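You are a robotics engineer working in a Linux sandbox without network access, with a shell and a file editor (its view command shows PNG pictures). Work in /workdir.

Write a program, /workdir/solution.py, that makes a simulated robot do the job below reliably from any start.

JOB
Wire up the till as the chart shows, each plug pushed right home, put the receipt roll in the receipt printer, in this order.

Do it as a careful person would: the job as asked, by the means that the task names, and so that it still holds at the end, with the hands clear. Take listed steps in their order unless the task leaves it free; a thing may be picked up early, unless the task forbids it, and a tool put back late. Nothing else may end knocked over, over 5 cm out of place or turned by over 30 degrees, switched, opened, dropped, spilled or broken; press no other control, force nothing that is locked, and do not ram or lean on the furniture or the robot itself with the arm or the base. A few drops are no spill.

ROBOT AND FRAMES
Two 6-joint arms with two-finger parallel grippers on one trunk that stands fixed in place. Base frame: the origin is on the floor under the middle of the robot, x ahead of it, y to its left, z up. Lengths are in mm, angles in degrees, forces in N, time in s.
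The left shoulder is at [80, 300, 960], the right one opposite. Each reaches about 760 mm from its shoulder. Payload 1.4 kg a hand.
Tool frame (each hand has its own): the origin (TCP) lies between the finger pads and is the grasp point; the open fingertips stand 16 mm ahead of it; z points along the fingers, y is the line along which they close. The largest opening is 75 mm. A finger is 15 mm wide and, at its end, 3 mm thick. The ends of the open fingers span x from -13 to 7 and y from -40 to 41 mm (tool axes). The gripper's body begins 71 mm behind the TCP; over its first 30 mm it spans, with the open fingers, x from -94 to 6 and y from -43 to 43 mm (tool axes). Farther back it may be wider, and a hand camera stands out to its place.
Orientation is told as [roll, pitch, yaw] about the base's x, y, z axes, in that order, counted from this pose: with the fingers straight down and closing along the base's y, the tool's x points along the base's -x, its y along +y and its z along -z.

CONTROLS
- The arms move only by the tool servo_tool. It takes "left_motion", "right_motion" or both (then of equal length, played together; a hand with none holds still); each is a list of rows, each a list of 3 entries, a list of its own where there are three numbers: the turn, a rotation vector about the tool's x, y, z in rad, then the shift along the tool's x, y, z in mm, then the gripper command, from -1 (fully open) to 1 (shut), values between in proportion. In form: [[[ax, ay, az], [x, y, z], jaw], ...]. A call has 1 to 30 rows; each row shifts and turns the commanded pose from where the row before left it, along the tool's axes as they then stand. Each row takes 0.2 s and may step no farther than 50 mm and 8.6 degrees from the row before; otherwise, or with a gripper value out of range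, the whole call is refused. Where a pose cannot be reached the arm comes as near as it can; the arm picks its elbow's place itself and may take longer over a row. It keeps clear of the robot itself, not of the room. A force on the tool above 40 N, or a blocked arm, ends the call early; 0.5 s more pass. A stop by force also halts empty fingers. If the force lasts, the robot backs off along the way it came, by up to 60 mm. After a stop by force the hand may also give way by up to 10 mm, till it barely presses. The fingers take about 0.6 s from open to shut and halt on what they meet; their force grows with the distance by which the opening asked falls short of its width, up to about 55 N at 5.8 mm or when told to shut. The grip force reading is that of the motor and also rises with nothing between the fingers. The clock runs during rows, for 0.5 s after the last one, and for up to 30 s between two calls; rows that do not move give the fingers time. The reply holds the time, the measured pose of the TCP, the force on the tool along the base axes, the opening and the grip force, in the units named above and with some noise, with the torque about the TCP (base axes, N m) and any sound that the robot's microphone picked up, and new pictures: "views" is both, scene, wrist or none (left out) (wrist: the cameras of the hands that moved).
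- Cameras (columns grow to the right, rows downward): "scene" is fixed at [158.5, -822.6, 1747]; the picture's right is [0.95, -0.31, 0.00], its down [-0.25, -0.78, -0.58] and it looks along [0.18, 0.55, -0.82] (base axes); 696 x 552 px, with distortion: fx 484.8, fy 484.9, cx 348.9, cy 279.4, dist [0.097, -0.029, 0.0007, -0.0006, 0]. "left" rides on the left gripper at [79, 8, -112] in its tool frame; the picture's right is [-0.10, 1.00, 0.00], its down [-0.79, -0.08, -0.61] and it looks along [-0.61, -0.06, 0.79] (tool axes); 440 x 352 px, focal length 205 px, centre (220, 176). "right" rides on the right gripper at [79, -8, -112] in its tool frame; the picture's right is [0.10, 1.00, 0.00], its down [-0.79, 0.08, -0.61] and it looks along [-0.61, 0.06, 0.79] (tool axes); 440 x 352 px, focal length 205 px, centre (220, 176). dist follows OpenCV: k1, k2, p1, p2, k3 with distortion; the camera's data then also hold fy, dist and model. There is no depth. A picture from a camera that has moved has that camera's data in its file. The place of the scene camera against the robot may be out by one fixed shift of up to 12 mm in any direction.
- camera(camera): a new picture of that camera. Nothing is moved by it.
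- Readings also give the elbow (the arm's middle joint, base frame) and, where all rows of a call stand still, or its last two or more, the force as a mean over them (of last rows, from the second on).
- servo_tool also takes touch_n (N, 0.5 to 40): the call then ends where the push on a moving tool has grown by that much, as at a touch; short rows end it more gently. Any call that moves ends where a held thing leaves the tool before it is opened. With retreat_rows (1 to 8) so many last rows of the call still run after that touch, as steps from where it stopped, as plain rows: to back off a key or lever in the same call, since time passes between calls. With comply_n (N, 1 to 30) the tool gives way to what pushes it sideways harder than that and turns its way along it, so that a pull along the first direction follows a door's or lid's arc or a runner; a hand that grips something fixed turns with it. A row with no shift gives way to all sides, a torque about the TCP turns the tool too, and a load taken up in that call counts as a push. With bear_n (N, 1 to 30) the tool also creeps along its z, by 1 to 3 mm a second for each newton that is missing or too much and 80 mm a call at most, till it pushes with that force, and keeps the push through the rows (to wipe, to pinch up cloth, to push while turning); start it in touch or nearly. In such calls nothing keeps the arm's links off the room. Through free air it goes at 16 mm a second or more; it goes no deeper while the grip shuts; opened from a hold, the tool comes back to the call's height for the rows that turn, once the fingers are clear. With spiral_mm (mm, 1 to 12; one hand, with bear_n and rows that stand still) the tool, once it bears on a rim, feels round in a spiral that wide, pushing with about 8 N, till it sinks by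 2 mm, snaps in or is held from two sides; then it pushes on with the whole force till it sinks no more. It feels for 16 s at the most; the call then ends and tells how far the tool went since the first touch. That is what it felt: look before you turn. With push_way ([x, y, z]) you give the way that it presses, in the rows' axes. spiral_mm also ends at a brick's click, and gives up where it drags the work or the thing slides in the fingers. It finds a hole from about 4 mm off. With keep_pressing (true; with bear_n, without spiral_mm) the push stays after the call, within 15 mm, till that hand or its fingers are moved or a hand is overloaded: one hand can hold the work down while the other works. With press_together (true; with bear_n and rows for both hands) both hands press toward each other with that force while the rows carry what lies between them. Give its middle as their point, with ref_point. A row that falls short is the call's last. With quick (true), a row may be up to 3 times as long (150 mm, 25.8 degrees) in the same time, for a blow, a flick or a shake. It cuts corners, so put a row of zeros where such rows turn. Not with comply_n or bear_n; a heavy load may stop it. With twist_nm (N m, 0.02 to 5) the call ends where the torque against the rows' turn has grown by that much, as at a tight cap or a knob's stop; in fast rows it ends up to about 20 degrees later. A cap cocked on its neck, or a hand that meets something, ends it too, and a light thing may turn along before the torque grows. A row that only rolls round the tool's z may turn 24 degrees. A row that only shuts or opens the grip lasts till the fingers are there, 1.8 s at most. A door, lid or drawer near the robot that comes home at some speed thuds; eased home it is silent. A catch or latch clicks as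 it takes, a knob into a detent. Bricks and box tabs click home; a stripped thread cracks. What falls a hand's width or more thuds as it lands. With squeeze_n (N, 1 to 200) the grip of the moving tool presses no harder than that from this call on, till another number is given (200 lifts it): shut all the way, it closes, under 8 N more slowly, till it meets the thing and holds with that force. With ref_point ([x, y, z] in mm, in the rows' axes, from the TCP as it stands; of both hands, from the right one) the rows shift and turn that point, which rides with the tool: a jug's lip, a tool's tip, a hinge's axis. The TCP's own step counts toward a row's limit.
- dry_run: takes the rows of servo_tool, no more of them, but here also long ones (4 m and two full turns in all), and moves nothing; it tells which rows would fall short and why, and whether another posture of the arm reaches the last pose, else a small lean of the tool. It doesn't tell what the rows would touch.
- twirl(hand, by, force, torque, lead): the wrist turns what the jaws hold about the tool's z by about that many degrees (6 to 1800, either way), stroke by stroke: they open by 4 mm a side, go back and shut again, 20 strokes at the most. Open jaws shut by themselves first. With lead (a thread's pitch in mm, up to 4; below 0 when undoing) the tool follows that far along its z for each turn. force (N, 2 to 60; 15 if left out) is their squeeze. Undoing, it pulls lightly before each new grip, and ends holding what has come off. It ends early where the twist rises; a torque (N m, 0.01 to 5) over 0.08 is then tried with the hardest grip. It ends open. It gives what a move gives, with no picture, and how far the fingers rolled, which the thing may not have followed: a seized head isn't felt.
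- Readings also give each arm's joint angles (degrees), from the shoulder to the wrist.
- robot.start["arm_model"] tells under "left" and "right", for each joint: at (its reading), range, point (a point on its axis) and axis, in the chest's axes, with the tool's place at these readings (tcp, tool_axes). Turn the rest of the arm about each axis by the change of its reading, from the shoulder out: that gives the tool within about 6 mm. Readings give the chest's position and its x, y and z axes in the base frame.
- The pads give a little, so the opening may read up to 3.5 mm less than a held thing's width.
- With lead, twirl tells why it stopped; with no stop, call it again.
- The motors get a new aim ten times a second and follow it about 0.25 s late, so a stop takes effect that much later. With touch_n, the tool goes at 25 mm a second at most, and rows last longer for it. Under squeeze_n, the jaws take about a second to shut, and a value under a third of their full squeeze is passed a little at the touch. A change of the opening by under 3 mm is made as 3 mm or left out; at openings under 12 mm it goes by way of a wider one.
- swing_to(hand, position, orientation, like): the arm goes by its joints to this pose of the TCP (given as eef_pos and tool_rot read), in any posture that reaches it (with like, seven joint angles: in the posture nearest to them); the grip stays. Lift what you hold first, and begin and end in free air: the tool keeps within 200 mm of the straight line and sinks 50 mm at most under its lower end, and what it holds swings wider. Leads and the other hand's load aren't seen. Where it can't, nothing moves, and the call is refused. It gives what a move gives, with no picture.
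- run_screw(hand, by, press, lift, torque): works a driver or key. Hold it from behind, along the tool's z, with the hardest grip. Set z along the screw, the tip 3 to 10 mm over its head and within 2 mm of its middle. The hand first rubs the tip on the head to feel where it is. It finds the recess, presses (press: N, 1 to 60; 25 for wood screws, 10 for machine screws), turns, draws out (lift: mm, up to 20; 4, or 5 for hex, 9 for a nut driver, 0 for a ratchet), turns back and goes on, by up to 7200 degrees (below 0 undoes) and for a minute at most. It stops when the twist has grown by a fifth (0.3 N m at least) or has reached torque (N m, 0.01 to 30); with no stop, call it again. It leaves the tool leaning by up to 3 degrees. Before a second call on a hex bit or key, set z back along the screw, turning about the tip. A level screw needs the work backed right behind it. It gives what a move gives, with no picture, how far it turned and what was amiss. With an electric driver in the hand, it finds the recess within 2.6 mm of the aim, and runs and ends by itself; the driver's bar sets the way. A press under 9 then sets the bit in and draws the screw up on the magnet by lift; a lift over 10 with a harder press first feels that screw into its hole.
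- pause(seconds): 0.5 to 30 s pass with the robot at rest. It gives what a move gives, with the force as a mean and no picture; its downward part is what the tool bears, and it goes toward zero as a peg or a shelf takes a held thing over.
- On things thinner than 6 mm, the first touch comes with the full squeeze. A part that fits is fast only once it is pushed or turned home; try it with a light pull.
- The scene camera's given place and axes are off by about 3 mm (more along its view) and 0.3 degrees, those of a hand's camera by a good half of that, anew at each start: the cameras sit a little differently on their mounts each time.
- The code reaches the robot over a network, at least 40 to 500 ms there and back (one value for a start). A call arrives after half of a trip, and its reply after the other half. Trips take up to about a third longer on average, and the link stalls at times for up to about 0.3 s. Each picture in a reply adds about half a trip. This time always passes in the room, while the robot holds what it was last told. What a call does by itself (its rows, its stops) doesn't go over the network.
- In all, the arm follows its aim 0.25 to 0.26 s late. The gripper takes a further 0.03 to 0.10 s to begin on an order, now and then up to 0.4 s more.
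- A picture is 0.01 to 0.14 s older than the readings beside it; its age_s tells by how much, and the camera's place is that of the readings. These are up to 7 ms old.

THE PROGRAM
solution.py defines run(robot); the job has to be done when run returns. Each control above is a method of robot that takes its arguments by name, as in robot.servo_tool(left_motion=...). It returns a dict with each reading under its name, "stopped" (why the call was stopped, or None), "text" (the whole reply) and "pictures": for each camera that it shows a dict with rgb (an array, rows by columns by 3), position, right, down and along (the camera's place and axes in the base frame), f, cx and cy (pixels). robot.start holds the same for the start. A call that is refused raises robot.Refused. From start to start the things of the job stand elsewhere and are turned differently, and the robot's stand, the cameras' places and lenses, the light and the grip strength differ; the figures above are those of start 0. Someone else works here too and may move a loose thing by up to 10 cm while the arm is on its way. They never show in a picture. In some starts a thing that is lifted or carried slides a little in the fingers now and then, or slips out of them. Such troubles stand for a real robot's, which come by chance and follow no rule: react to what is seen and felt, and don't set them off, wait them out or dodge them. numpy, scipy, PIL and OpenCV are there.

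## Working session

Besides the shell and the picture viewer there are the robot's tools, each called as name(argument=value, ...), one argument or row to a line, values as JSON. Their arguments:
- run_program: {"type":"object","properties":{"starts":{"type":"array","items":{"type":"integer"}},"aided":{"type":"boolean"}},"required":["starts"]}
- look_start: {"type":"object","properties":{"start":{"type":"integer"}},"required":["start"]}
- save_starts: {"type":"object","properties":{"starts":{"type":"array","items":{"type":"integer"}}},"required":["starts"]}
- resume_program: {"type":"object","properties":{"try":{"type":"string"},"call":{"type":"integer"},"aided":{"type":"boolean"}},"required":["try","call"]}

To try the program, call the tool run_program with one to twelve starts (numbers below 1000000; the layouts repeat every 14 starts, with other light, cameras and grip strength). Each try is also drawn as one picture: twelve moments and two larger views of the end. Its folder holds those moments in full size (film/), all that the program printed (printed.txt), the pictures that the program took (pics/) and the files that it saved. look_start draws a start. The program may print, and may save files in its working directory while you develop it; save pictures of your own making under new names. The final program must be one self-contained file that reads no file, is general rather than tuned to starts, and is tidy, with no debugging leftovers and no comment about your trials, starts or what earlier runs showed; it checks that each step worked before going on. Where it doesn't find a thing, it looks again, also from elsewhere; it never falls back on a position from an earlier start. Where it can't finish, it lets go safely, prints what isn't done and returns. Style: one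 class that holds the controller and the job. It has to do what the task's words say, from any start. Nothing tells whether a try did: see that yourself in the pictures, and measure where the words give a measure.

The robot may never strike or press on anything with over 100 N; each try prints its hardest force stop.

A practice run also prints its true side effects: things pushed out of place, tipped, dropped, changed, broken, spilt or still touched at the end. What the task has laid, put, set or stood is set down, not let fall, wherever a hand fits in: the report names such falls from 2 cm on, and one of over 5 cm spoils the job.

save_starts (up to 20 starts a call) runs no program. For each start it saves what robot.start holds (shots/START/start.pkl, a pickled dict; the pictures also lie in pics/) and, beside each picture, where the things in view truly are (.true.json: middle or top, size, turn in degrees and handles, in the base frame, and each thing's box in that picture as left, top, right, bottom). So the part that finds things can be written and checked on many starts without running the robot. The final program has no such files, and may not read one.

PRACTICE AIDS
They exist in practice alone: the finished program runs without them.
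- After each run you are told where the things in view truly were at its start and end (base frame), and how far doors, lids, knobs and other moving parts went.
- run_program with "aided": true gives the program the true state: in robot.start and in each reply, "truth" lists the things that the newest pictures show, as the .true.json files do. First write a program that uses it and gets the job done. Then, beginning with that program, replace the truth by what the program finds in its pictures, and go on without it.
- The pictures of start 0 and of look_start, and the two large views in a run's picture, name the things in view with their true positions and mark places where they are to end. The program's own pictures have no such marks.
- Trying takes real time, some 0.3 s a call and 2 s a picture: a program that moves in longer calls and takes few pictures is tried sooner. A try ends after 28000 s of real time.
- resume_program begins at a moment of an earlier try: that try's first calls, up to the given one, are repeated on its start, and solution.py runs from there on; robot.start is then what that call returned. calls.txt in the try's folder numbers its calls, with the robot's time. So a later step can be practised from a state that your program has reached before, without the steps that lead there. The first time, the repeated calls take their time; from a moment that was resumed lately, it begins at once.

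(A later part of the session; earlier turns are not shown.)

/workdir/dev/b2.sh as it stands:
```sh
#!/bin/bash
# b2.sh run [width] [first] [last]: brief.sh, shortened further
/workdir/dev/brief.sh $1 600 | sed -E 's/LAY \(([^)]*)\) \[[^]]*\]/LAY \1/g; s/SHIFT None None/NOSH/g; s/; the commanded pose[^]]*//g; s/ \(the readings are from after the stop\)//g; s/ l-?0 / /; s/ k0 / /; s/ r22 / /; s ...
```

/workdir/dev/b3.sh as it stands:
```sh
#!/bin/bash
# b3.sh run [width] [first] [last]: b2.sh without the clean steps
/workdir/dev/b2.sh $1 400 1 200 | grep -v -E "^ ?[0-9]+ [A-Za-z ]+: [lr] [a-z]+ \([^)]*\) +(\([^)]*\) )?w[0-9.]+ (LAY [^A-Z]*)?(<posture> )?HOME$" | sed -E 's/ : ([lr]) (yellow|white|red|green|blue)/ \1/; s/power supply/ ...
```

run_program(
  starts=[275,289,303,317,331,266,267,269,270,271,272,273],
)

```text
start 275: the program ran to its end; ended at 1413 s after 469 calls; force stops 0; side effects: none; picture: runs/051_start275/film.png
truly, at the start (base frame, mm): white lead middle [303.0, 418.0, 744.0]; white plug middle [393.0, 269.0, 746.0], turned -146.0 degrees; white plug middle [222.0, 572.0, 746.0], turned 30.0 degrees; yellow lead middle [284.0, 453.0, 743.0]; yellow plug middle [433.0, 362.0, 747.0], turned -122.0 degrees; yellow plug middle [136.0, 546.0, 747.0], turned 55.0 degrees; red lead middle [571.0, 170.0, 743.0]; red plug middle [447.0, 295.0, 747.0], turned 45.0 degrees; red plug middle [694.0, 46.0, 747.0], turned -135.0 degrees; green lead middle [472.0, 138.0, 743.0]; green plug middle [339.0, 250.0, 745.0], turned 50.0 degrees; green plug middle [605.0, 27.0, 745.0], turned -130.0 degrees; blue lead middle [573.0, 72.0, 743.0]; blue plug middle [471.0, 214.0, 745.0], turned 34.0 degrees; blue plug middle [664.0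, -74.0, 745.0], turned -146.0 degrees; receipt roll middle [159.0, 619.0, 769.0], turned 45.0 degrees
truly, at the end (base frame, mm): white lead middle [281.0, 445.0, 788.0]; white plug middle [243.0, 575.0, 770.0], turned -44.0 degrees; white plug middle [408.0, 409.0, 842.0], turned -47.0 degrees; yellow lead middle [317.0, 384.0, 799.0]; yellow plug middle [446.0, 375.0, 843.0], turned -45.0 degrees; yellow plug middle [318.0, 502.0, 780.0], turned -45.0 degrees; red lead middle [433.0, 256.0, 790.0]; red plug middle [481.0, 340.0, 843.0], turned -45.0 degrees; red plug middle [524.0, 297.0, 780.0], turned -45.0 degrees; green lead middle [501.0, 194.0, 805.0]; green plug middle [625.0, 194.0, 780.0], turned -45.0 degrees; green plug middle [515.0, 303.0, 843.0], turned -45.0 degrees; blue lead middle [570.0, 150.0, 791.0]; blue plug middle [702.0, 116.0, 780.0], turned -47.0 degrees; blue plug middle [550.0, 268.0, 843.0], turned -45.0 degrees; receipt roll middle [368.0, 551.0, 804.0], turned 45.0 degrees
The till is wired up and the roll is in the printer.

start 289: the program ran to its end; ended at 1729 s after 563 calls; force stops 1, the hardest at 40 N; side effects: none; picture: runs/051_start289/film.png
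truly, at the start (base frame, mm): white lead middle [303.0, 418.0, 744.0]; white plug middle [393.0, 269.0, 746.0], turned -146.0 degrees; white plug middle [222.0, 572.0, 746.0], turned 30.0 degrees; yellow lead middle [284.0, 453.0, 743.0]; yellow plug middle [433.0, 362.0, 747.0], turned -122.0 degrees; yellow plug middle [136.0, 546.0, 747.0], turned 55.0 degrees; red lead middle [571.0, 170.0, 743.0]; red plug middle [447.0, 295.0, 747.0], turned 45.0 degrees; red plug middle [694.0, 46.0, 747.0], turned -135.0 degrees; green lead middle [472.0, 138.0, 743.0]; green plug middle [339.0, 250.0, 745.0], turned 50.0 degrees; green plug middle [605.0, 27.0, 745.0], turned -130.0 degrees; blue lead middle [573.0, 72.0, 743.0]; blue plug middle [471.0, 214.0, 745.0], turned 34.0 degrees; blue plug middle [664.0, -74.0, 745.0], turned -146.0 degrees; receipt roll middle [159.0, 619.0, 769.0], turned 45.0 degrees
truly, at the end (base frame, mm): white lead middle [281.0, 445.0, 790.0]; white plug middle [243.0, 575.0, 770.0], turned -45.0 degrees; white plug middle [409.0, 409.0, 842.0], turned -46.0 degrees; yellow lead middle [317.0, 385.0, 801.0]; yellow plug middle [446.0, 375.0, 843.0], turned -45.0 degrees; yellow plug middle [318.0, 502.0, 781.0], turned -45.0 degrees; red lead middle [435.0, 250.0, 796.0]; red plug middle [481.0, 340.0, 843.0], turned -45.0 degrees; red plug middle [524.0, 297.0, 780.0], turned -45.0 degrees; green lead middle [523.0, 242.0, 816.0]; green plug middle [515.0, 303.0, 843.0], turned 135.0 degrees; green plug middle [624.0, 194.0, 780.0], turned -46.0 degrees; blue lead middle [578.0, 154.0, 781.0]; blue plug middle [702.0, 116.0, 780.0], turned -47.0 degrees; blue plug middle [550.0, 268.0, 843.0], turned -45.0 degrees; receipt roll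 middle [368.0, 552.0, 804.0], turned -136.0 degrees
The till is wired up and the roll is in the printer.

start 303: the program ran to its end; ended at 1075 s after 379 calls; force stops 1, the hardest at 40 N; side effects: none; picture: runs/051_start303/film.png
truly, at the start (base frame, mm): white lead middle [303.0, 418.0, 744.0]; white plug middle [393.0, 269.0, 746.0], turned -146.0 degrees; white plug middle [222.0, 572.0, 746.0], turned 30.0 degrees; yellow lead middle [284.0, 453.0, 743.0]; yellow plug middle [433.0, 362.0, 747.0], turned -122.0 degrees; yellow plug middle [136.0, 546.0, 747.0], turned 55.0 degrees; red lead middle [571.0, 170.0, 743.0]; red plug middle [447.0, 295.0, 747.0], turned 45.0 degrees; red plug middle [694.0, 46.0, 747.0], turned -135.0 degrees; green lead middle [472.0, 138.0, 743.0]; green plug middle [339.0, 250.0, 745.0], turned 50.0 degrees; green plug middle [605.0, 27.0, 745.0], turned -130.0 degrees; blue lead middle [573.0, 72.0, 743.0]; blue plug middle [471.0, 214.0, 745.0], turned 34.0 degrees; blue plug middle [664.0, -74.0, 745.0], turned -146.0 degrees; receipt roll middle [159.0, 619.0, 769.0], turned 45.0 degrees
truly, at the end (base frame, mm): white lead middle [283.0, 446.0, 789.0]; white plug middle [243.0, 575.0, 770.0], turned -44.0 degrees; white plug middle [409.0, 409.0, 843.0], turned -45.0 degrees; yellow lead middle [317.0, 384.0, 799.0]; yellow plug middle [318.0, 502.0, 780.0], turned -45.0 degrees; red lead middle [428.0, 262.0, 793.0]; red plug middle [481.0, 340.0, 843.0], turned -45.0 degrees; red plug middle [524.0, 297.0, 780.0], turned -45.0 degrees; green lead middle [501.0, 194.0, 803.0]; green plug middle [624.0, 194.0, 780.0], turned -46.0 degrees; green plug middle [515.0, 303.0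, 843.0], turned -45.0 degrees; blue lead middle [571.0, 150.0, 790.0]; blue plug middle [702.0, 116.0, 780.0], turned -45.0 degrees; blue plug middle [550.0, 268.0, 843.0], turned -45.0 degrees; receipt roll middle [369.0, 552.0, 804.0], turned 45.0 degrees; receipt printer top [368.0, 552.0, 780.0], turned -45.0 degrees
The till is wired up and the roll is in the printer.

start 317: the program ran to its end; ended at 1394 s after 443 calls; force stops 0; side effects: none; picture: runs/051_start317/film.png
truly, at the start (base frame, mm): white lead middle [303.0, 418.0, 744.0]; white plug middle [393.0, 269.0, 746.0], turned -146.0 degrees; white plug middle [222.0, 572.0, 746.0], turned 30.0 degrees; yellow lead middle [284.0, 453.0, 743.0]; yellow plug middle [433.0, 362.0, 747.0], turned -122.0 degrees; yellow plug middle [136.0, 546.0, 747.0], turned 55.0 degrees; red lead middle [571.0, 170.0, 743.0]; red plug middle [447.0, 295.0, 747.0], turned 45.0 degrees; red plug middle [694.0, 46.0, 747.0], turned -135.0 degrees; green lead middle [472.0, 138.0, 743.0]; green plug middle [339.0, 250.0, 745.0], turned 50.0 degrees; green plug middle [605.0, 27.0, 745.0], turned -130.0 degrees; blue lead middle [573.0, 72.0, 743.0]; blue plug middle [471.0, 214.0, 745.0], turned 34.0 degrees; blue plug middle [664.0, -74.0, 745.0], turned -146.0 degrees; receipt roll middle [159.0, 619.0, 769.0], turned 45.0 degrees
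truly, at the end (base frame, mm): white lead middle [315.0, 482.0, 786.0]; white plug middle [408.0, 410.0, 842.0], turned -49.0 degrees; white plug middle [244.0, 573.0, 769.0], turned -41.0 degrees; yellow lead middle [317.0, 384.0, 797.0]; yellow plug middle [446.0, 375.0, 843.0], turned -45.0 degrees; yellow plug middle [316.0, 502.0, 781.0], turned -48.0 degrees; red lead middle [436.0, 254.0, 788.0]; red plug middle [481.0, 340.0, 843.0], turned -45.0 degrees; red plug middle [524.0, 297.0, 780.0], turned -45.0 degrees; green lead middle [502.0, 192.0, 804.0]; green plug middle [515.0, 303.0, 843.0], turned -45.0 degrees; blue lead middle [571.0, 149.0, 790.0]; blue plug middle [702.0, 116.0, 780.0], turned -45.0 degrees; receipt roll middle [369.0, 552.0, 804.0], turned 45.0 degrees; receipt printer top [368.0, 552.0, 780.0], turned -45.0 degrees; wiring chart middle [446.0, 832.0, 873.0], turned -44.0 degrees
The till is wired up and the roll is in the printer.

start 331: the program ran to its end; ended at 1022 s after 378 calls; force stops 1, the hardest at 40 N; side effects: none; picture: runs/051_start331/film.png
truly, at the start (base frame, mm): white lead middle [303.0, 418.0, 744.0]; white plug middle [393.0, 269.0, 746.0], turned -146.0 degrees; white plug middle [222.0, 572.0, 746.0], turned 30.0 degrees; yellow lead middle [284.0, 453.0, 743.0]; yellow plug middle [433.0, 362.0, 747.0], turned -122.0 degrees; yellow plug middle [136.0, 546.0, 747.0], turned 55.0 degrees; red lead middle [571.0, 170.0, 743.0]; red plug middle [447.0, 295.0, 747.0], turned 45.0 degrees; red plug middle [694.0, 46.0, 747.0], turned -135.0 degrees; green lead middle [472.0, 138.0, 743.0]; green plug middle [339.0, 250.0, 745.0], turned 50.0 degrees; green plug middle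 [605.0, 27.0, 745.0], turned -130.0 degrees; blue lead middle [573.0, 72.0, 743.0]; blue plug middle [471.0, 214.0, 745.0], turned 34.0 degrees; blue plug middle [664.0, -74.0, 745.0], turned -146.0 degrees; receipt roll middle [159.0, 619.0, 769.0], turned 45.0 degrees
truly, at the end (base frame, mm): white lead middle [283.0, 445.0, 790.0]; white plug middle [243.0, 575.0, 769.0], turned -44.0 degrees; white plug middle [409.0, 409.0, 843.0], turned -45.0 degrees; yellow lead middle [317.0, 384.0, 800.0]; yellow plug middle [446.0, 375.0, 843.0], turned -45.0 degrees; yellow plug middle [318.0, 502.0, 781.0], turned -45.0 degrees; red lead middle [440.0, 251.0, 789.0]; red plug middle [481.0, 340.0, 843.0], turned -45.0 degrees; red plug middle [523.0, 297.0, 780.0], turned -45.0 degrees; green lead middle [501.0, 194.0, 805.0]; green plug middle [624.0, 194.0, 780.0], turned -46.0 degrees; green plug middle [515.0, 303.0, 843.0], turned -45.0 degrees; blue lead middle [569.0, 150.0, 792.0]; blue plug middle [701.0, 116.0, 780.0], turned -48.0 degrees; blue plug middle [551.0, 268.0, 843.0], turned -45.0 degrees; receipt roll middle [369.0, 551.0, 804.0], turned 45.0 degrees
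The till is wired up and the roll is in the printer.

start 266: the program ran to its end; ended at 1040 s after 376 calls; force stops 0; side effects: none; picture: runs/051_start266/film.png
truly, at the start (base frame, mm): white lead middle [470.0, 142.0, 744.0]; white plug middle [459.0, -31.0, 746.0], turned 177.0 degrees; white plug middle [472.0, 316.0, 747.0], turned 1.0 degrees; yellow lead middle [490.0, 69.0, 745.0]; yellow plug middle [512.0, -102.0, 747.0], turned -178.0 degrees; yellow plug middle [442.0, 237.0, 748.0], turned 21.0 degrees; red lead middle [463.0, -346.0, 743.0]; red plug middle [449.0, -171.0, 747.0], turned 4.0 degrees; red plug middle [476.0, -521.0, 747.0], turned -176.0 degrees; green lead middle [369.0, -476.0, 743.0]; green plug middle [369.0, -302.0, 745.0], turned 0.0 degrees; green plug middle [369.0, -649.0, 745.0], turned 180.0 degrees; blue lead middle [521.0, -382.0, 743.0]; blue plug middle [521.0, -208.0, 745.0], turned 0.0 degrees; blue plug middle [521.0, -555.0, 745.0], turned 180.0 degrees; receipt roll middle [500.0, 225.0, 769.0], turned 0.0 degrees
truly, at the end (base frame, mm): white lead middle [462.0, 18.0, 796.0]; white plug middle [529.0, -100.0, 842.0], turned -90.0 degrees; white plug middle [529.0, 135.0, 770.0], turned -90.0 degrees; yellow lead middle [448.0, -56.0, 793.0]; yellow plug middle [530.0, 29.0, 780.0], turned -88.0 degrees; yellow plug middle [530.0, -150.0, 843.0], turned -90.0 degrees; red lead middle [437.0, -225.0, 791.0]; red plug middle [530.0, -200.0, 843.0], turned -90.0 degrees; red plug middle [531.0, -260.0, 780.0], turned -90.0 degrees; green lead middle [448.0, -315.0, 787.0]; green plug middle [528.0, -250.0, 843.0], turned -90.0 degrees; blue lead middle [463.0, -398.0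, 788.0]; blue plug middle [529.0, -300.0, 843.0], turned -90.0 degrees; blue plug middle [529.0, -515.0, 780.0], turned -90.0 degrees; receipt roll middle [602.0, 32.0, 804.0], turned -3.0 degrees; receipt printer top [600.0, 30.0, 780.0], turned -90.0 degrees
The till is wired up and the roll is in the printer.

start 267: the program ran to its end; ended at 920 s after 354 calls; force stops 0; side effects: none; picture: runs/051_start267/film.png
truly, at the start (base frame, mm): white lead middle [345.0, 136.0, 743.0]; white plug middle [312.0, -35.0, 746.0], turned 169.0 degrees; white plug middle [377.0, 306.0, 746.0], turned -11.0 degrees; yellow lead middle [419.0, 135.0, 744.0]; yellow plug middle [408.0, -43.0, 747.0], turned 173.0 degrees; yellow plug middle [450.0, 305.0, 747.0], turned -7.0 degrees; red lead middle [416.0, -395.0, 743.0]; red plug middle [417.0, -226.0, 747.0], turned -11.0 degrees; red plug middle [426.0, -567.0, 747.0], turned 177.0 degrees; green lead middle [305.0, -370.0, 743.0]; green plug middle [303.0, -197.0, 745.0], turned 1.0 degrees; green plug middle [307.0, -544.0, 745.0], turned -179.0 degrees; blue lead middle [450.0, -496.0, 745.0]; blue plug middle [438.0, -330.0, 746.0], turned -8.0 degrees; blue plug middle [454.0, -661.0, 745.0], turned 167.0 degrees; receipt roll middle [450.0, 225.0, 769.0], turned 0.0 degrees
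truly, at the end (base frame, mm): white lead middle [413.0, 18.0, 797.0]; white plug middle [479.0, -100.0, 843.0], turned -90.0 degrees; white plug middle [479.0, 135.0, 770.0], turned -90.0 degrees; yellow lead middle [397.0, -53.0, 796.0]; yellow plug middle [480.0, 30.0, 780.0], turned -91.0 degrees; yellow plug middle [481.0, -150.0, 843.0], turned -90.0 degrees; red lead middle [387.0, -223.0, 791.0]; red plug middle [481.0, -200.0, 843.0], turned -90.0 degrees; red plug middle [481.0, -260.0, 780.0], turned -90.0 degrees; green lead middle [399.0, -314.0, 785.0]; green plug middle [478.0, -250.0, 843.0], turned -90.0 degrees; green plug middle [479.0, -405.0, 780.0], turned -90.0 degrees; blue lead middle [413.0, -398.0, 788.0]; blue plug middle [478.0, -300.0, 843.0], turned -90.0 degrees; blue plug middle [478.0, -515.0, 780.0], turned -90.0 degrees; receipt roll middle [551.0, 31.0, 804.0], turned 0.0 degrees
The till is wired up and the roll is in the printer.

start 269: the program ran to its end; ended at 1021 s after 370 calls; force stops 0; side effects: none; picture: runs/051_start269/film.png
truly, at the start (base frame, mm): white lead middle [395.0, 59.0, 743.0]; white plug middle [404.0, -112.0, 746.0], turned 177.0 degrees; white plug middle [395.0, 229.0, 747.0], turned -9.0 degrees; yellow lead middle [382.0, 196.0, 743.0]; yellow plug middle [390.0, 20.0, 748.0], turned -179.0 degrees; yellow plug middle [357.0, 371.0, 747.0], turned 10.0 degrees; red lead middle [443.0, -370.0, 743.0]; red plug middle [447.0, -195.0, 747.0], turned -1.0 degrees; red plug middle [439.0, -546.0, 747.0], turned 179.0 degrees; green lead middle [310.0, -366.0, 743.0]; green plug middle [325.0, -194.0, 745.0], turned -5.0 degrees; green plug middle [294.0, -539.0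, 745.0], turned 175.0 degrees; blue lead middle [350.0, -282.0, 743.0]; blue plug middle [320.0, -110.0, 745.0], turned 5.0 degrees; blue plug middle [350.0, -455.0, 745.0], turned -175.0 degrees; receipt roll middle [450.0, 325.0, 769.0], turned 0.0 degrees
truly, at the end (base frame, mm): white lead middle [415.0, 112.0, 803.0]; white plug middle [479.0, 235.0, 770.0], turned 90.0 degrees; white plug middle [479.0, 0.0, 843.0], turned 90.0 degrees; yellow lead middle [399.0, 48.0, 793.0]; yellow plug middle [481.0, -50.0, 843.0], turned -90.0 degrees; yellow plug middle [481.0, 130.0, 780.0], turned -90.0 degrees; red lead middle [389.0, -120.0, 793.0]; red plug middle [481.0, -160.0, 780.0], turned -90.0 degrees; red plug middle [481.0, -100.0, 843.0], turned -90.0 degrees; green lead middle [398.0, -216.0, 786.0]; green plug middle [479.0, -150.0, 843.0], turned -90.0 degrees; green plug middle [479.0, -305.0, 780.0], turned -90.0 degrees; blue lead middle [407.0, -304.0, 792.0]; blue plug middle [478.0, -200.0, 843.0], turned -90.0 degrees; blue plug middle [479.0, -415.0, 780.0], turned -90.0 degrees; receipt roll middle [551.0, 128.0, 804.0], turned 0.0 degrees
The till is wired up and the roll is in the printer.

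start 270: the program ran to its end; ended at 995 s after 360 calls; force stops 0; side effects: none; picture: runs/051_start270/film.png
truly, at the start (base frame, mm): white lead middle [378.0, 143.0, 743.0]; white plug middle [376.0, -31.0, 746.0], turned 179.0 degrees; white plug middle [380.0, 317.0, 746.0], turned -1.0 degrees; yellow lead middle [530.0, 190.0, 743.0]; yellow plug middle [511.0, 13.0, 747.0], turned 178.0 degrees; yellow plug middle [523.0, 363.0, 747.0], turned -2.0 degrees; red lead middle [495.0, -411.0, 743.0]; red plug middle [512.0, -237.0, 747.0], turned -6.0 degrees; red plug middle [478.0, -586.0, 747.0], turned 174.0 degrees; green lead middle [358.0, -284.0, 743.0]; green plug middle [352.0, -110.0, 745.0], turned 2.0 degrees; green plug middle [364.0, -457.0, 745.0], turned -178.0 degrees; blue lead middle [435.0, -314.0, 743.0]; blue plug middle [440.0, -140.0, 745.0], turned -2.0 degrees; blue plug middle [430.0, -487.0, 745.0], turned 178.0 degrees; receipt roll middle [500.0, 275.0, 769.0], turned 0.0 degrees
truly, at the end (base frame, mm): white lead middle [462.0, 68.0, 796.0]; white plug middle [529.0, -50.0, 843.0], turned -90.0 degrees; white plug middle [529.0, 185.0, 770.0], turned -90.0 degrees; yellow lead middle [445.0, -23.0, 797.0]; yellow plug middle [531.0, -100.0, 843.0], turned -90.0 degrees; yellow plug middle [530.0, 80.0, 780.0], turned -90.0 degrees; red lead middle [438.0, -171.0, 793.0]; red plug middle [530.0, -210.0, 780.0], turned -90.0 degrees; red plug middle [530.0, -150.0, 843.0], turned -90.0 degrees; green lead middle [448.0, -266.0, 787.0]; green plug middle [529.0, -200.0, 843.0], turned -90.0 degrees; green plug middle [529.0, -355.0, 780.0], turned -90.0 degrees; blue lead middle [464.0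, -348.0, 788.0]; blue plug middle [529.0, -250.0, 843.0], turned -90.0 degrees; blue plug middle [529.0, -465.0, 780.0], turned -90.0 degrees; receipt roll middle [599.0, 81.0, 804.0], turned -1.0 degrees
The till is wired up and the roll is in the printer.

start 271: the program ran to its end; ended at 1082 s after 409 calls; force stops 1, the hardest at 40 N; side effects: none; picture: runs/051_start271/film.png
truly, at the start (base frame, mm): white lead middle [315.0, 7.0, 743.0]; white plug middle [318.0, -167.0, 746.0], turned -179.0 degrees; white plug middle [311.0, 181.0, 746.0], turned 1.0 degrees; yellow lead middle [408.0, 86.0, 743.0]; yellow plug middle [438.0, -87.0, 747.0], turned -170.0 degrees; yellow plug middle [379.0, 259.0, 747.0], turned 10.0 degrees; red lead middle [429.0, -407.0, 744.0]; red plug middle [400.0, -234.0, 747.0], turned 9.0 degrees; red plug middle [454.0, -580.0, 747.0], turned -174.0 degrees; green lead middle [309.0, -409.0, 743.0]; green plug middle [296.0, -236.0, 745.0], turned 4.0 degrees; green plug middle [322.0, -582.0, 745.0], turned -176.0 degrees; blue lead middle [433.0, -424.0, 743.0]; blue plug middle [464.0, -253.0, 745.0], turned -10.0 degrees; blue plug middle [401.0, -594.0, 745.0], turned 169.0 degrees; receipt roll middle [450.0, 225.0, 769.0], turned 0.0 degrees
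truly, at the end (base frame, mm): white lead middle [412.0, 17.0, 797.0]; white plug middle [479.0, -100.0, 843.0], turned -91.0 degrees; white plug middle [478.0, 134.0, 770.0], turned -88.0 degrees; yellow lead middle [397.0, -54.0, 795.0]; yellow plug middle [480.0, 30.0, 780.0], turned -90.0 degrees; yellow plug middle [480.0, -150.0, 843.0], turned -90.0 degrees; red lead middle [388.0, -220.0, 792.0]; red plug middle [481.0, -200.0, 843.0], turned -90.0 degrees; red plug middle [481.0, -260.0, 780.0], turned -90.0 degrees; green lead middle [398.0, -316.0, 786.0]; green plug middle [478.0, -250.0, 843.0], turned -90.0 degrees; green plug middle [479.0, -405.0, 780.0], turned -90.0 degrees; blue lead middle [413.0, -398.0, 788.0]; blue plug middle [479.0, -300.0, 843.0], turned -90.0 degrees; blue plug middle [479.0, -515.0, 780.0], turned -90.0 degrees; receipt roll middle [550.0, 31.0, 804.0], turned -1.0 degrees
The till is wired up and the roll is in the printer.

start 272: the program ran to its end; ended at 967 s after 361 calls; force stops 0; side effects: none; picture: runs/051_start272/film.png
truly, at the start (base frame, mm): white lead middle [414.0, 64.0, 743.0]; white plug middle [434.0, -109.0, 746.0], turned -173.0 degrees; white plug middle [394.0, 236.0, 746.0], turned 7.0 degrees; yellow lead middle [457.0, -13.0, 743.0]; yellow plug middle [456.0, -188.0, 747.0], turned 180.0 degrees; yellow plug middle [459.0, 163.0, 747.0], turned -1.0 degrees; red lead middle [425.0, -375.0, 743.0]; red plug middle [406.0, -202.0, 747.0], turned 5.0 degrees; red plug middle [444.0, -548.0, 747.0], turned -175.0 degrees; green lead middle [350.0, -300.0, 743.0]; green plug middle [353.0, -127.0, 745.0], turned -1.0 degrees; green plug middle [347.0, -474.0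, 745.0], turned 179.0 degrees; blue lead middle [416.0, -447.0, 744.0]; blue plug middle [447.0, -276.0, 746.0], turned -12.0 degrees; blue plug middle [403.0, -620.0, 745.0], turned 180.0 degrees; receipt roll middle [450.0, 275.0, 769.0], turned 0.0 degrees
truly, at the end (base frame, mm): white lead middle [412.0, 68.0, 797.0]; white plug middle [479.0, -50.0, 843.0], turned -90.0 degrees; white plug middle [479.0, 185.0, 770.0], turned -90.0 degrees; yellow lead middle [398.0, -6.0, 792.0]; yellow plug middle [481.0, -100.0, 843.0], turned -90.0 degrees; yellow plug middle [480.0, 80.0, 780.0], turned -89.0 degrees; red lead middle [388.0, -175.0, 792.0]; red plug middle [481.0, -210.0, 780.0], turned -90.0 degrees; red plug middle [481.0, -150.0, 843.0], turned -90.0 degrees; green lead middle [398.0, -265.0, 787.0]; green plug middle [479.0, -200.0, 843.0], turned -90.0 degrees; green plug middle [478.0, -355.0, 780.0], turned -90.0 degrees; blue lead middle [414.0, -348.0, 788.0]; blue plug middle [479.0, -250.0, 843.0], turned -90.0 degrees; blue plug middle [479.0, -465.0, 780.0], turned -90.0 degrees; receipt roll middle [552.0, 80.0, 804.0], turned 0.0 degrees
The till is wired up and the roll is in the printer.

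start 273: the program ran to its end; ended at 974 s after 341 calls; force stops 0; side effects: none; picture: runs/051_start273/film.png
truly, at the start (base frame, mm): white lead middle [333.0, 107.0, 743.0]; white plug middle [322.0, -65.0, 746.0], turned -180.0 degrees; white plug middle [382.0, 268.0, 746.0], turned -26.0 degrees; yellow lead middle [372.0, 9.0, 743.0]; yellow plug middle [368.0, -165.0, 747.0], turned -180.0 degrees; yellow plug middle [397.0, 180.0, 747.0], turned -15.0 degrees; red lead middle [444.0, -424.0, 743.0]; red plug middle [428.0, -249.0, 747.0], turned 6.0 degrees; red plug middle [462.0, -598.0, 747.0], turned -174.0 degrees; green lead middle [303.0, -464.0, 743.0]; green plug middle [288.0, -291.0, 745.0], turned 5.0 degrees; green plug middle [318.0, -637.0, 745.0], turned -175.0 degrees; blue lead middle [330.0, -391.0, 743.0]; blue plug middle [301.0, -220.0, 745.0], turned 10.0 degrees; blue plug middle [358.0, -562.0, 745.0], turned -170.0 degrees; receipt roll middle [450.0, 225.0, 769.0], turned 0.0 degrees
truly, at the end (base frame, mm): white lead middle [412.0, 17.0, 796.0]; white plug middle [479.0, -100.0, 843.0], turned -90.0 degrees; white plug middle [479.0, 135.0, 770.0], turned -90.0 degrees; yellow lead middle [433.0, -65.0, 826.0]; yellow plug middle [480.0, -150.0, 843.0], turned -90.0 degrees; yellow plug middle [480.0, 30.0, 780.0], turned -89.0 degrees; red lead middle [389.0, -221.0, 792.0]; red plug middle [480.0, -260.0, 780.0], turned -90.0 degrees; red plug middle [480.0, -200.0, 843.0], turned -90.0 degrees; green lead middle [399.0, -314.0, 787.0]; green plug middle [478.0, -250.0, 843.0], turned -90.0 degrees; green plug middle [479.0, -405.0, 780.0], turned -90.0 degrees; blue lead middle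 [413.0, -398.0, 788.0]; blue plug middle [479.0, -300.0, 843.0], turned -90.0 degrees; blue plug middle [479.0, -515.0, 780.0], turned -90.0 degrees; receipt roll middle [548.0, 30.0, 804.0], turned -1.0 degrees
The till is wired up and the roll is in the printer.
```

```bash
cd /workdir && dev/b3.sh 051_start317 150 | head -80; echo; dev/b3.sh 051_start289 150 | head -90
```

```text
 20 psu l (-126 -89/-102)  w11.9 LAY -162 -236/-70 HOME SH(-195 -232/-97)
 50 psu l (-167 -202/-67) (t20 s0 u7.15) SB lies tipped SH(-195 -233/-97)
 52 psu l (-167 -203/-67)R-28 (t20 l-26 s0 u7.15) SB missed SH(-164 -204/-106)
 65 psu l (-164 -204/-76) (t20 s0 u7.15) w12.1
 204 DRAWER l (-61 -405/-54)  w15.0 HOME SH(-195 -402/-99)
 230 scanner l (-178 -522/-99) (t50 r14 s-45) w0.4
 276 scanner l (-192 -371/-83) (t43 s-7) w15.8 M HOME
 317 scanner l (-16 -305 40/0) (t55 l-30 s-3) w18.7 <pop'> HOME
 421 roll (-39 340 33/-0) SB the roll is not where it was
 424 roll (-46 326 32/-0) w57.0 442 BAY ok 0.67
 443 END 1393.50 real 843 cpu 90 {'psu': 3, 'scanner': 1, 'roll': 1}

 20 psu l (-126 -88/-100) (t14 s-15) w12.1 LAY -135 -16/-70 M M M M M HOME
 133 POWER l (-117 -13/-62) (t35 s-3) < 40 N> SB stopped ( 40 N
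 218 drawer l (-70 -462/-87) (t48.5 s-10) w14.8 LAY -110 -374/-70 HOME SH(-75 -359/-77)
 248 DRAWER l (-125 -359/-77) (t35 s0 u7.7) SB otherface NOSH
 260 DRAWER l (-16 -160 40/0) (t48.5 s-10) w14.8 <pop'> LAY -110 -374/-70 HOME
 292 DRAWER l (-108 -398/-63) (t43 r12 s-3) w14.8 HOME SH(-195 -368/-162)
 316 scanner r (-179 -518/78) (t35 l26 k200 r12 s0) SB missed SH(-195 -406/-92)
 332 scanner l (-165 -526/-92) (t50 r14 s-45) w1.6
 404 scanner l (-16 -305 40/0) (t55 l-30 s-7) w18.7 <pop'> HOME SH(-195 -340/-105)
 434 cr l (-227 -370/-75) (t20 s0 u6.05) w16.0
 529 roll (-41 348 36/0) SB missed the roll
 543 roll (-47 340 34/2) w56.9 562 BAY ok 0.77
 563 END 1728.80 real 1076 cpu 147 {'POWER': 1, 'DRAWER': 2, 'red': 1, 'scanner': 2, 'roll': 1}
```

View /workdir/runs/051_start317/film.png

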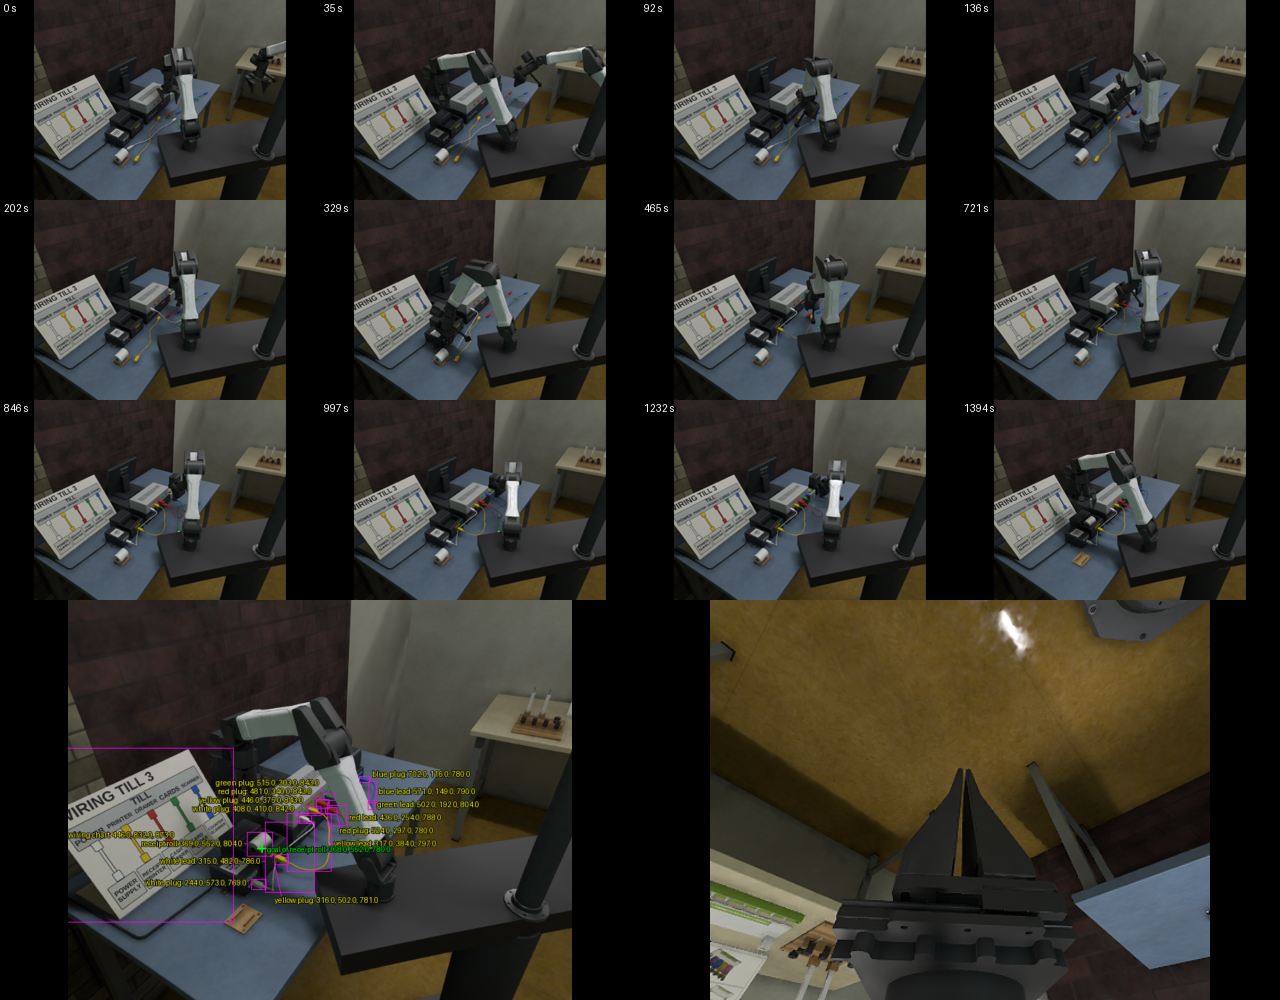

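```bash
cd /workdir && grep -n "  out\|snap\|pop" runs/051_start317/dbg.txt | cut -c1-150 | head -60; echo; grep -n "WORK\|HOME\|snap\|pop\|  out" runs/051_start289/dbg.txt | cut -c1-150 | tail -40
```

```text
24:  46 !! ['heard: snap']
57: 105 !! ['heard: snap']
76: 136 !! ['heard: snap', 'stopped in row 9 (left hand): the arm was blocked; the commanded pose is now the measured one']
92: 162 !! ['heard: snap']
109: 200 !! ['heard: snap']
124: 226 !! ['heard: snap']
147: 272 !! ['heard: snap']
171: 315 !! ['heard: snap']
181: 330 !! ['heard: pop']
189: 341 !! ['heard: snap']
205: 369 !! ['heard: snap']
220: 399 !! ['heard: snap']
224: 403   out power supply -0.06 0.97
226: 405   out receipt printer 0.46 1.00
228: 407   out till POWER 0.31 0.92
230: 409   out till PRINTER 0.23 1.00
232: 411   out till DRAWER -0.34 1.00
234: 413   out till CARDS -0.01 1.00
236: 415   out cash drawer 0.12 0.95
238: 417   out till SCANNER -0.08 0.98
240: 419   out card reader -0.20 1.00
242: 421   out scanner -0.22 0.91

142: 246 HOME cash drawer
146: 248 WORK till DRAWER : l red (-125 -359 7 / -77) (t35 l0 k0 r22 s0 u7.7)
151: 260 WORK till DRAWER : l red (-16 -160 40 / 0) (t48.5 l0 k0 r22 s-10 u0)
158: 272 !! ['heard: pop']
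167: 288 !! ['heard: snap']
169: 290 HOME cash drawer
172: 292 WORK till DRAWER : l red (-108 -398 7 / -63) (t43 l0 k0 r12 s-3 u0)
182: 312 !! ['heard: snap']
184: 314 HOME till DRAWER
188: 316 WORK scanner : r blue (-179 -518 9 / 78) (t35 l26 k200 r12 s0 u0)
195: 332 WORK scanner : l blue (-165 -526 6 / -92) (t50 l0 k0 r14 s-45 u0)
201: 350 WORK scanner : l blue (-194 -400 8 / -85) (t48.5 l0 k0 r22 s-3 u0)
212: 375 !! ['heard: snap']
214: 377 HOME till SCANNER
217: 379 WORK scanner : l blue (-187 -388 7 / -83) (t43 l0 k0 r22 s-3 u0)
227: 402 !! ['heard: snap']
229: 404 HOME card reader
230: 404 WORK scanner : l blue (-16 -305 40 / 0) (t55 l-30 k0 r22 s-7 u0)
237: 417 !! ['heard: pop']
245: 430 !! ['heard: snap']
247: 432 HOME scanner
251: 434 WORK card reader : l green (-227 -370 5 / -75) (t20 l0 k0 r22 s0 u6.05)
257: 451 WORK card reader : l green (-196 -351 6 / -85) (t43 l0 k12 r22 s-3 u0)
268: 477 !! ['heard: snap']
270: 479 HOME card reader
273: 481 WORK till CARDS : l green (-202 -407 6 / -58) (t43 l0 k0 r22 s-3 u0)
283: 507 !! ['heard: snap']
285: 509 HOME till CARDS
287: 511   out power supply -0.56 1.00
289: 513   out receipt printer -0.71 1.00
291: 515   out till POWER 0.56 0.95
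293: 517   out till PRINTER -0.25 1.00
295: 519   out till DRAWER -0.37 1.00
297: 521   out till CARDS -0.08 0.93
299: 523   out cash drawer -0.42 1.00
301: 525   out till SCANNER -0.11 1.00
303: 527   out card reader -1.16 1.00
305: 529   out scanner 0.21 0.84
306: 529 WORK roll (-41 348 36 / 0)
312: 543 WORK roll (-47 340 34 / 2)
```

```bash
cd /workdir && ls runs/051_start289 | head -20; ls runs/051_start289/pics | tail -3; ls runs/051_start289/film | head -20; for r in 051_start275 051_start303 051_start331 051_start271 051_start266 051_start273 051_start269 049_start261; do echo "== $r"; dev/b3.sh $r 170 | head -14; done
```

```text
calls.txt
dbg.txt
film
film.png
log.pkl
pics
printed.txt
solution.py
state_139.pkl
state_258.pkl
state_328.pkl
state_539.pkl
620_left.png
626_left.json
626_left.png
00_0s.png
01_49s.png
02_92s.png
03_159s.png
04_253s.png
05_398s.png
06_556s.png
07_770s.png
08_976s.png
09_1217s.png
10_1445s.png
11_1729s.png
== 051_start275
 48 POWER l (-136 -21/-72) (t43 k-12 s-3) w11.9 75 STUCK M !! reseat out 2.33 0.87 out 2.64 0.69 out 2.45 0.57
 95 printer l (-112 290/99) (t14 s-15) w14.9 LAY -135 -121/-70 <blocked> M <blocked> M <blocked> M <blocked> M HOME SH(-116 -127/-91)
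 186 PRINTER l (-91 -127/-61) (t35 k20 r12 s0 u7.7) w14.9
 251 DRAWER l (-102 -411/-60)  w14.9 HOME SH(-195 -404/-100)
 275 scanner l (-178 -524/-100) (t50 r14 s-45) w0.7
 343 scanner l (-16 -305 40/0) (t55 l-30 s-3) w18.8 <pop'> HOME
 449 roll (-40 333 31/-0) w56.8 468 BAY ok 0.92
 469 END 1412.80 real 902 cpu 88 {'scanner': 1}
== 051_start303
 51 POWER l (-125 -12/-63) (t35 k-12 s-7) < 40 N> SB stopped ( 40 N
 163 DRAWER l (-101 -384/-50)  w15.2 HOME SH(-195 -404/-99)
 188 scanner l (-178 -524/-99) (t50 r14 s-45) w1.5
 258 scanner l (-16 -305 40/0) (t55 l-30 s-3) w18.9 <pop'> HOME
 359 roll (-45 326 31/-0) w57.0 378 BAY ok 0.88
 379 END 1074.50 real 682 cpu 79 {'POWER': 1, 'scanner': 1}
== 051_start331
 127 drawer l (-70 -462/-87) (t48.5 s-10) < 40 N> SB stopped ( 40 N
 165 DRAWER l (-110 -438/-80)  w15.0 HOME SH(-195 -373/-99)
 189 scanner l (-178 -523/-99) (t50 r14 s-45) w2.0
 257 scanner l (-16 -305 40/0) (t55 l-30 s-3) w18.8 <pop'> HOME
 356 roll (-40 338 32/0) SB the roll is not where it was
 359 roll (-46 326 32/-0) w57.0 377 BAY ok 0.93
 378 END 1022.10 real 660 cpu 85 {'drawer': 1, 'scanner': 1, 'roll': 1}
== 051_start271
 83 psu r (-182 281/89) (t43 k-12 s-3) w12.2 LAY -162 -1/-70 <blocked (outside)> 125 STUCK M !! reseat out 3.34 0.82 out 2.27 0.90
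 133 psu l (-18 235 30/0)  < 40 N> SB stopped ( 40 N
 192 drawer r (-41 -477/-82) (t48.5 k12 s-10) w15.0 LAY -135 -411/-70 HOME SH(-111 -424/-88)
 221 DRAWER r (-161 -424/-88) (t20 s0 u7.7) w15.0
 389 roll (-45 323 30/-0) w57.0 408 BAY ok 0.89
 409 END 1082.20 real 622 cpu 60 {'psu': 2}
== 051_start266
 SH(-82 0/-87)
 23 printer l (-32 0/-87) (t50 k20 r14 s-45) w3.0
 224 CARDS r (-136 -557/-71)  w15.5 HOME SH(-70 -456/-92)
 247 scanner r (-23 -456/-92) (t0 l18 r12 s0) w17.4 SH(-95 -459/-98)
 262 scanner r (-70 -459/-98) (t0 s0) w15.9
 354 roll (-48 320 32/-0) w57.0 375 BAY ok 0.89
 376 END 1040.20 real 617 cpu 60 {'scanner': 1}
== 051_start273
 106 POWER r (-127 13/-54) (t43 k12 s-3) w11.9 HOME SH(-90 -181/93)
 129 drawer r (-65 -151/93) (t20 l-18 s0) w16.5
 321 roll (-46 322 32/1) w56.8 340 BAY ok 0.87
 341 END 973.80 real 583 cpu 52 {}
== 051_start269
 53 PRINTER r (-127 -121/-68) (t43 k12 s-3) w15.1 HOME SH(-75 -150/-3)
 75 psu r (-25 -150/27) (t35 l-26 k20 r12 s0) w11.9 SH(-131 230/73)
 91 psu l (-131 20/73) (t20 k-20 s0) w11.9
 132 POWER l (-158 39/-69)  w11.9 HOME SH(-70 -228/83)
 158 drawer r (-44 -198/83) (t35 l-18 s0) w16.5
 349 roll (-47 326 29/-1) w56.8 369 BAY ok 0.96
 370 END 1021.00 real 619 cpu 74 {'psu': 1}
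== 049_start261
 47 POWER l (-145 -25/-77) (t43 k-12 s-3) w11.9 < 40 N> <blocked (outside)> 74 STUCK M !! reseat
 90 printer l (-111 288/99) (t14 s-15) w15.0 LAY -135 -121/-70 <blocked> M HOME
 192 DRAWER l (-63 -402/-51)  w15.1 HOME SH(-195 -404/-100)
 216 scanner l (-178 -524/-100) (t50 r14 s-45) w1.8
 280 scanner l (-16 -305 40/0) (t55 l-30 s-3) w18.8 <pop'> HOME
 308 cr l (-143 -353/-86)  w15.8 LAY -185 -373/-70 SB sits askew in the fingers
 361 cr l (-206 -348/-95) (t43 k12 s-3) w16.1 HOME out 2.47 0.89 out 2.54 0.65
 409 roll (-41 343 32/-1) SB the roll is not where it was
 412 roll (-46 326 32/2) w56.9 <the held thing left the tool> SB the roll slipped out of the fingers
 424 roll (-46 330 35/-0) w56.9 442 BAY ok 0.76
 443 END 1205.90 real 770 cpu 116 {'scanner': 1, 'cr': 1, 'roll': 2}
```

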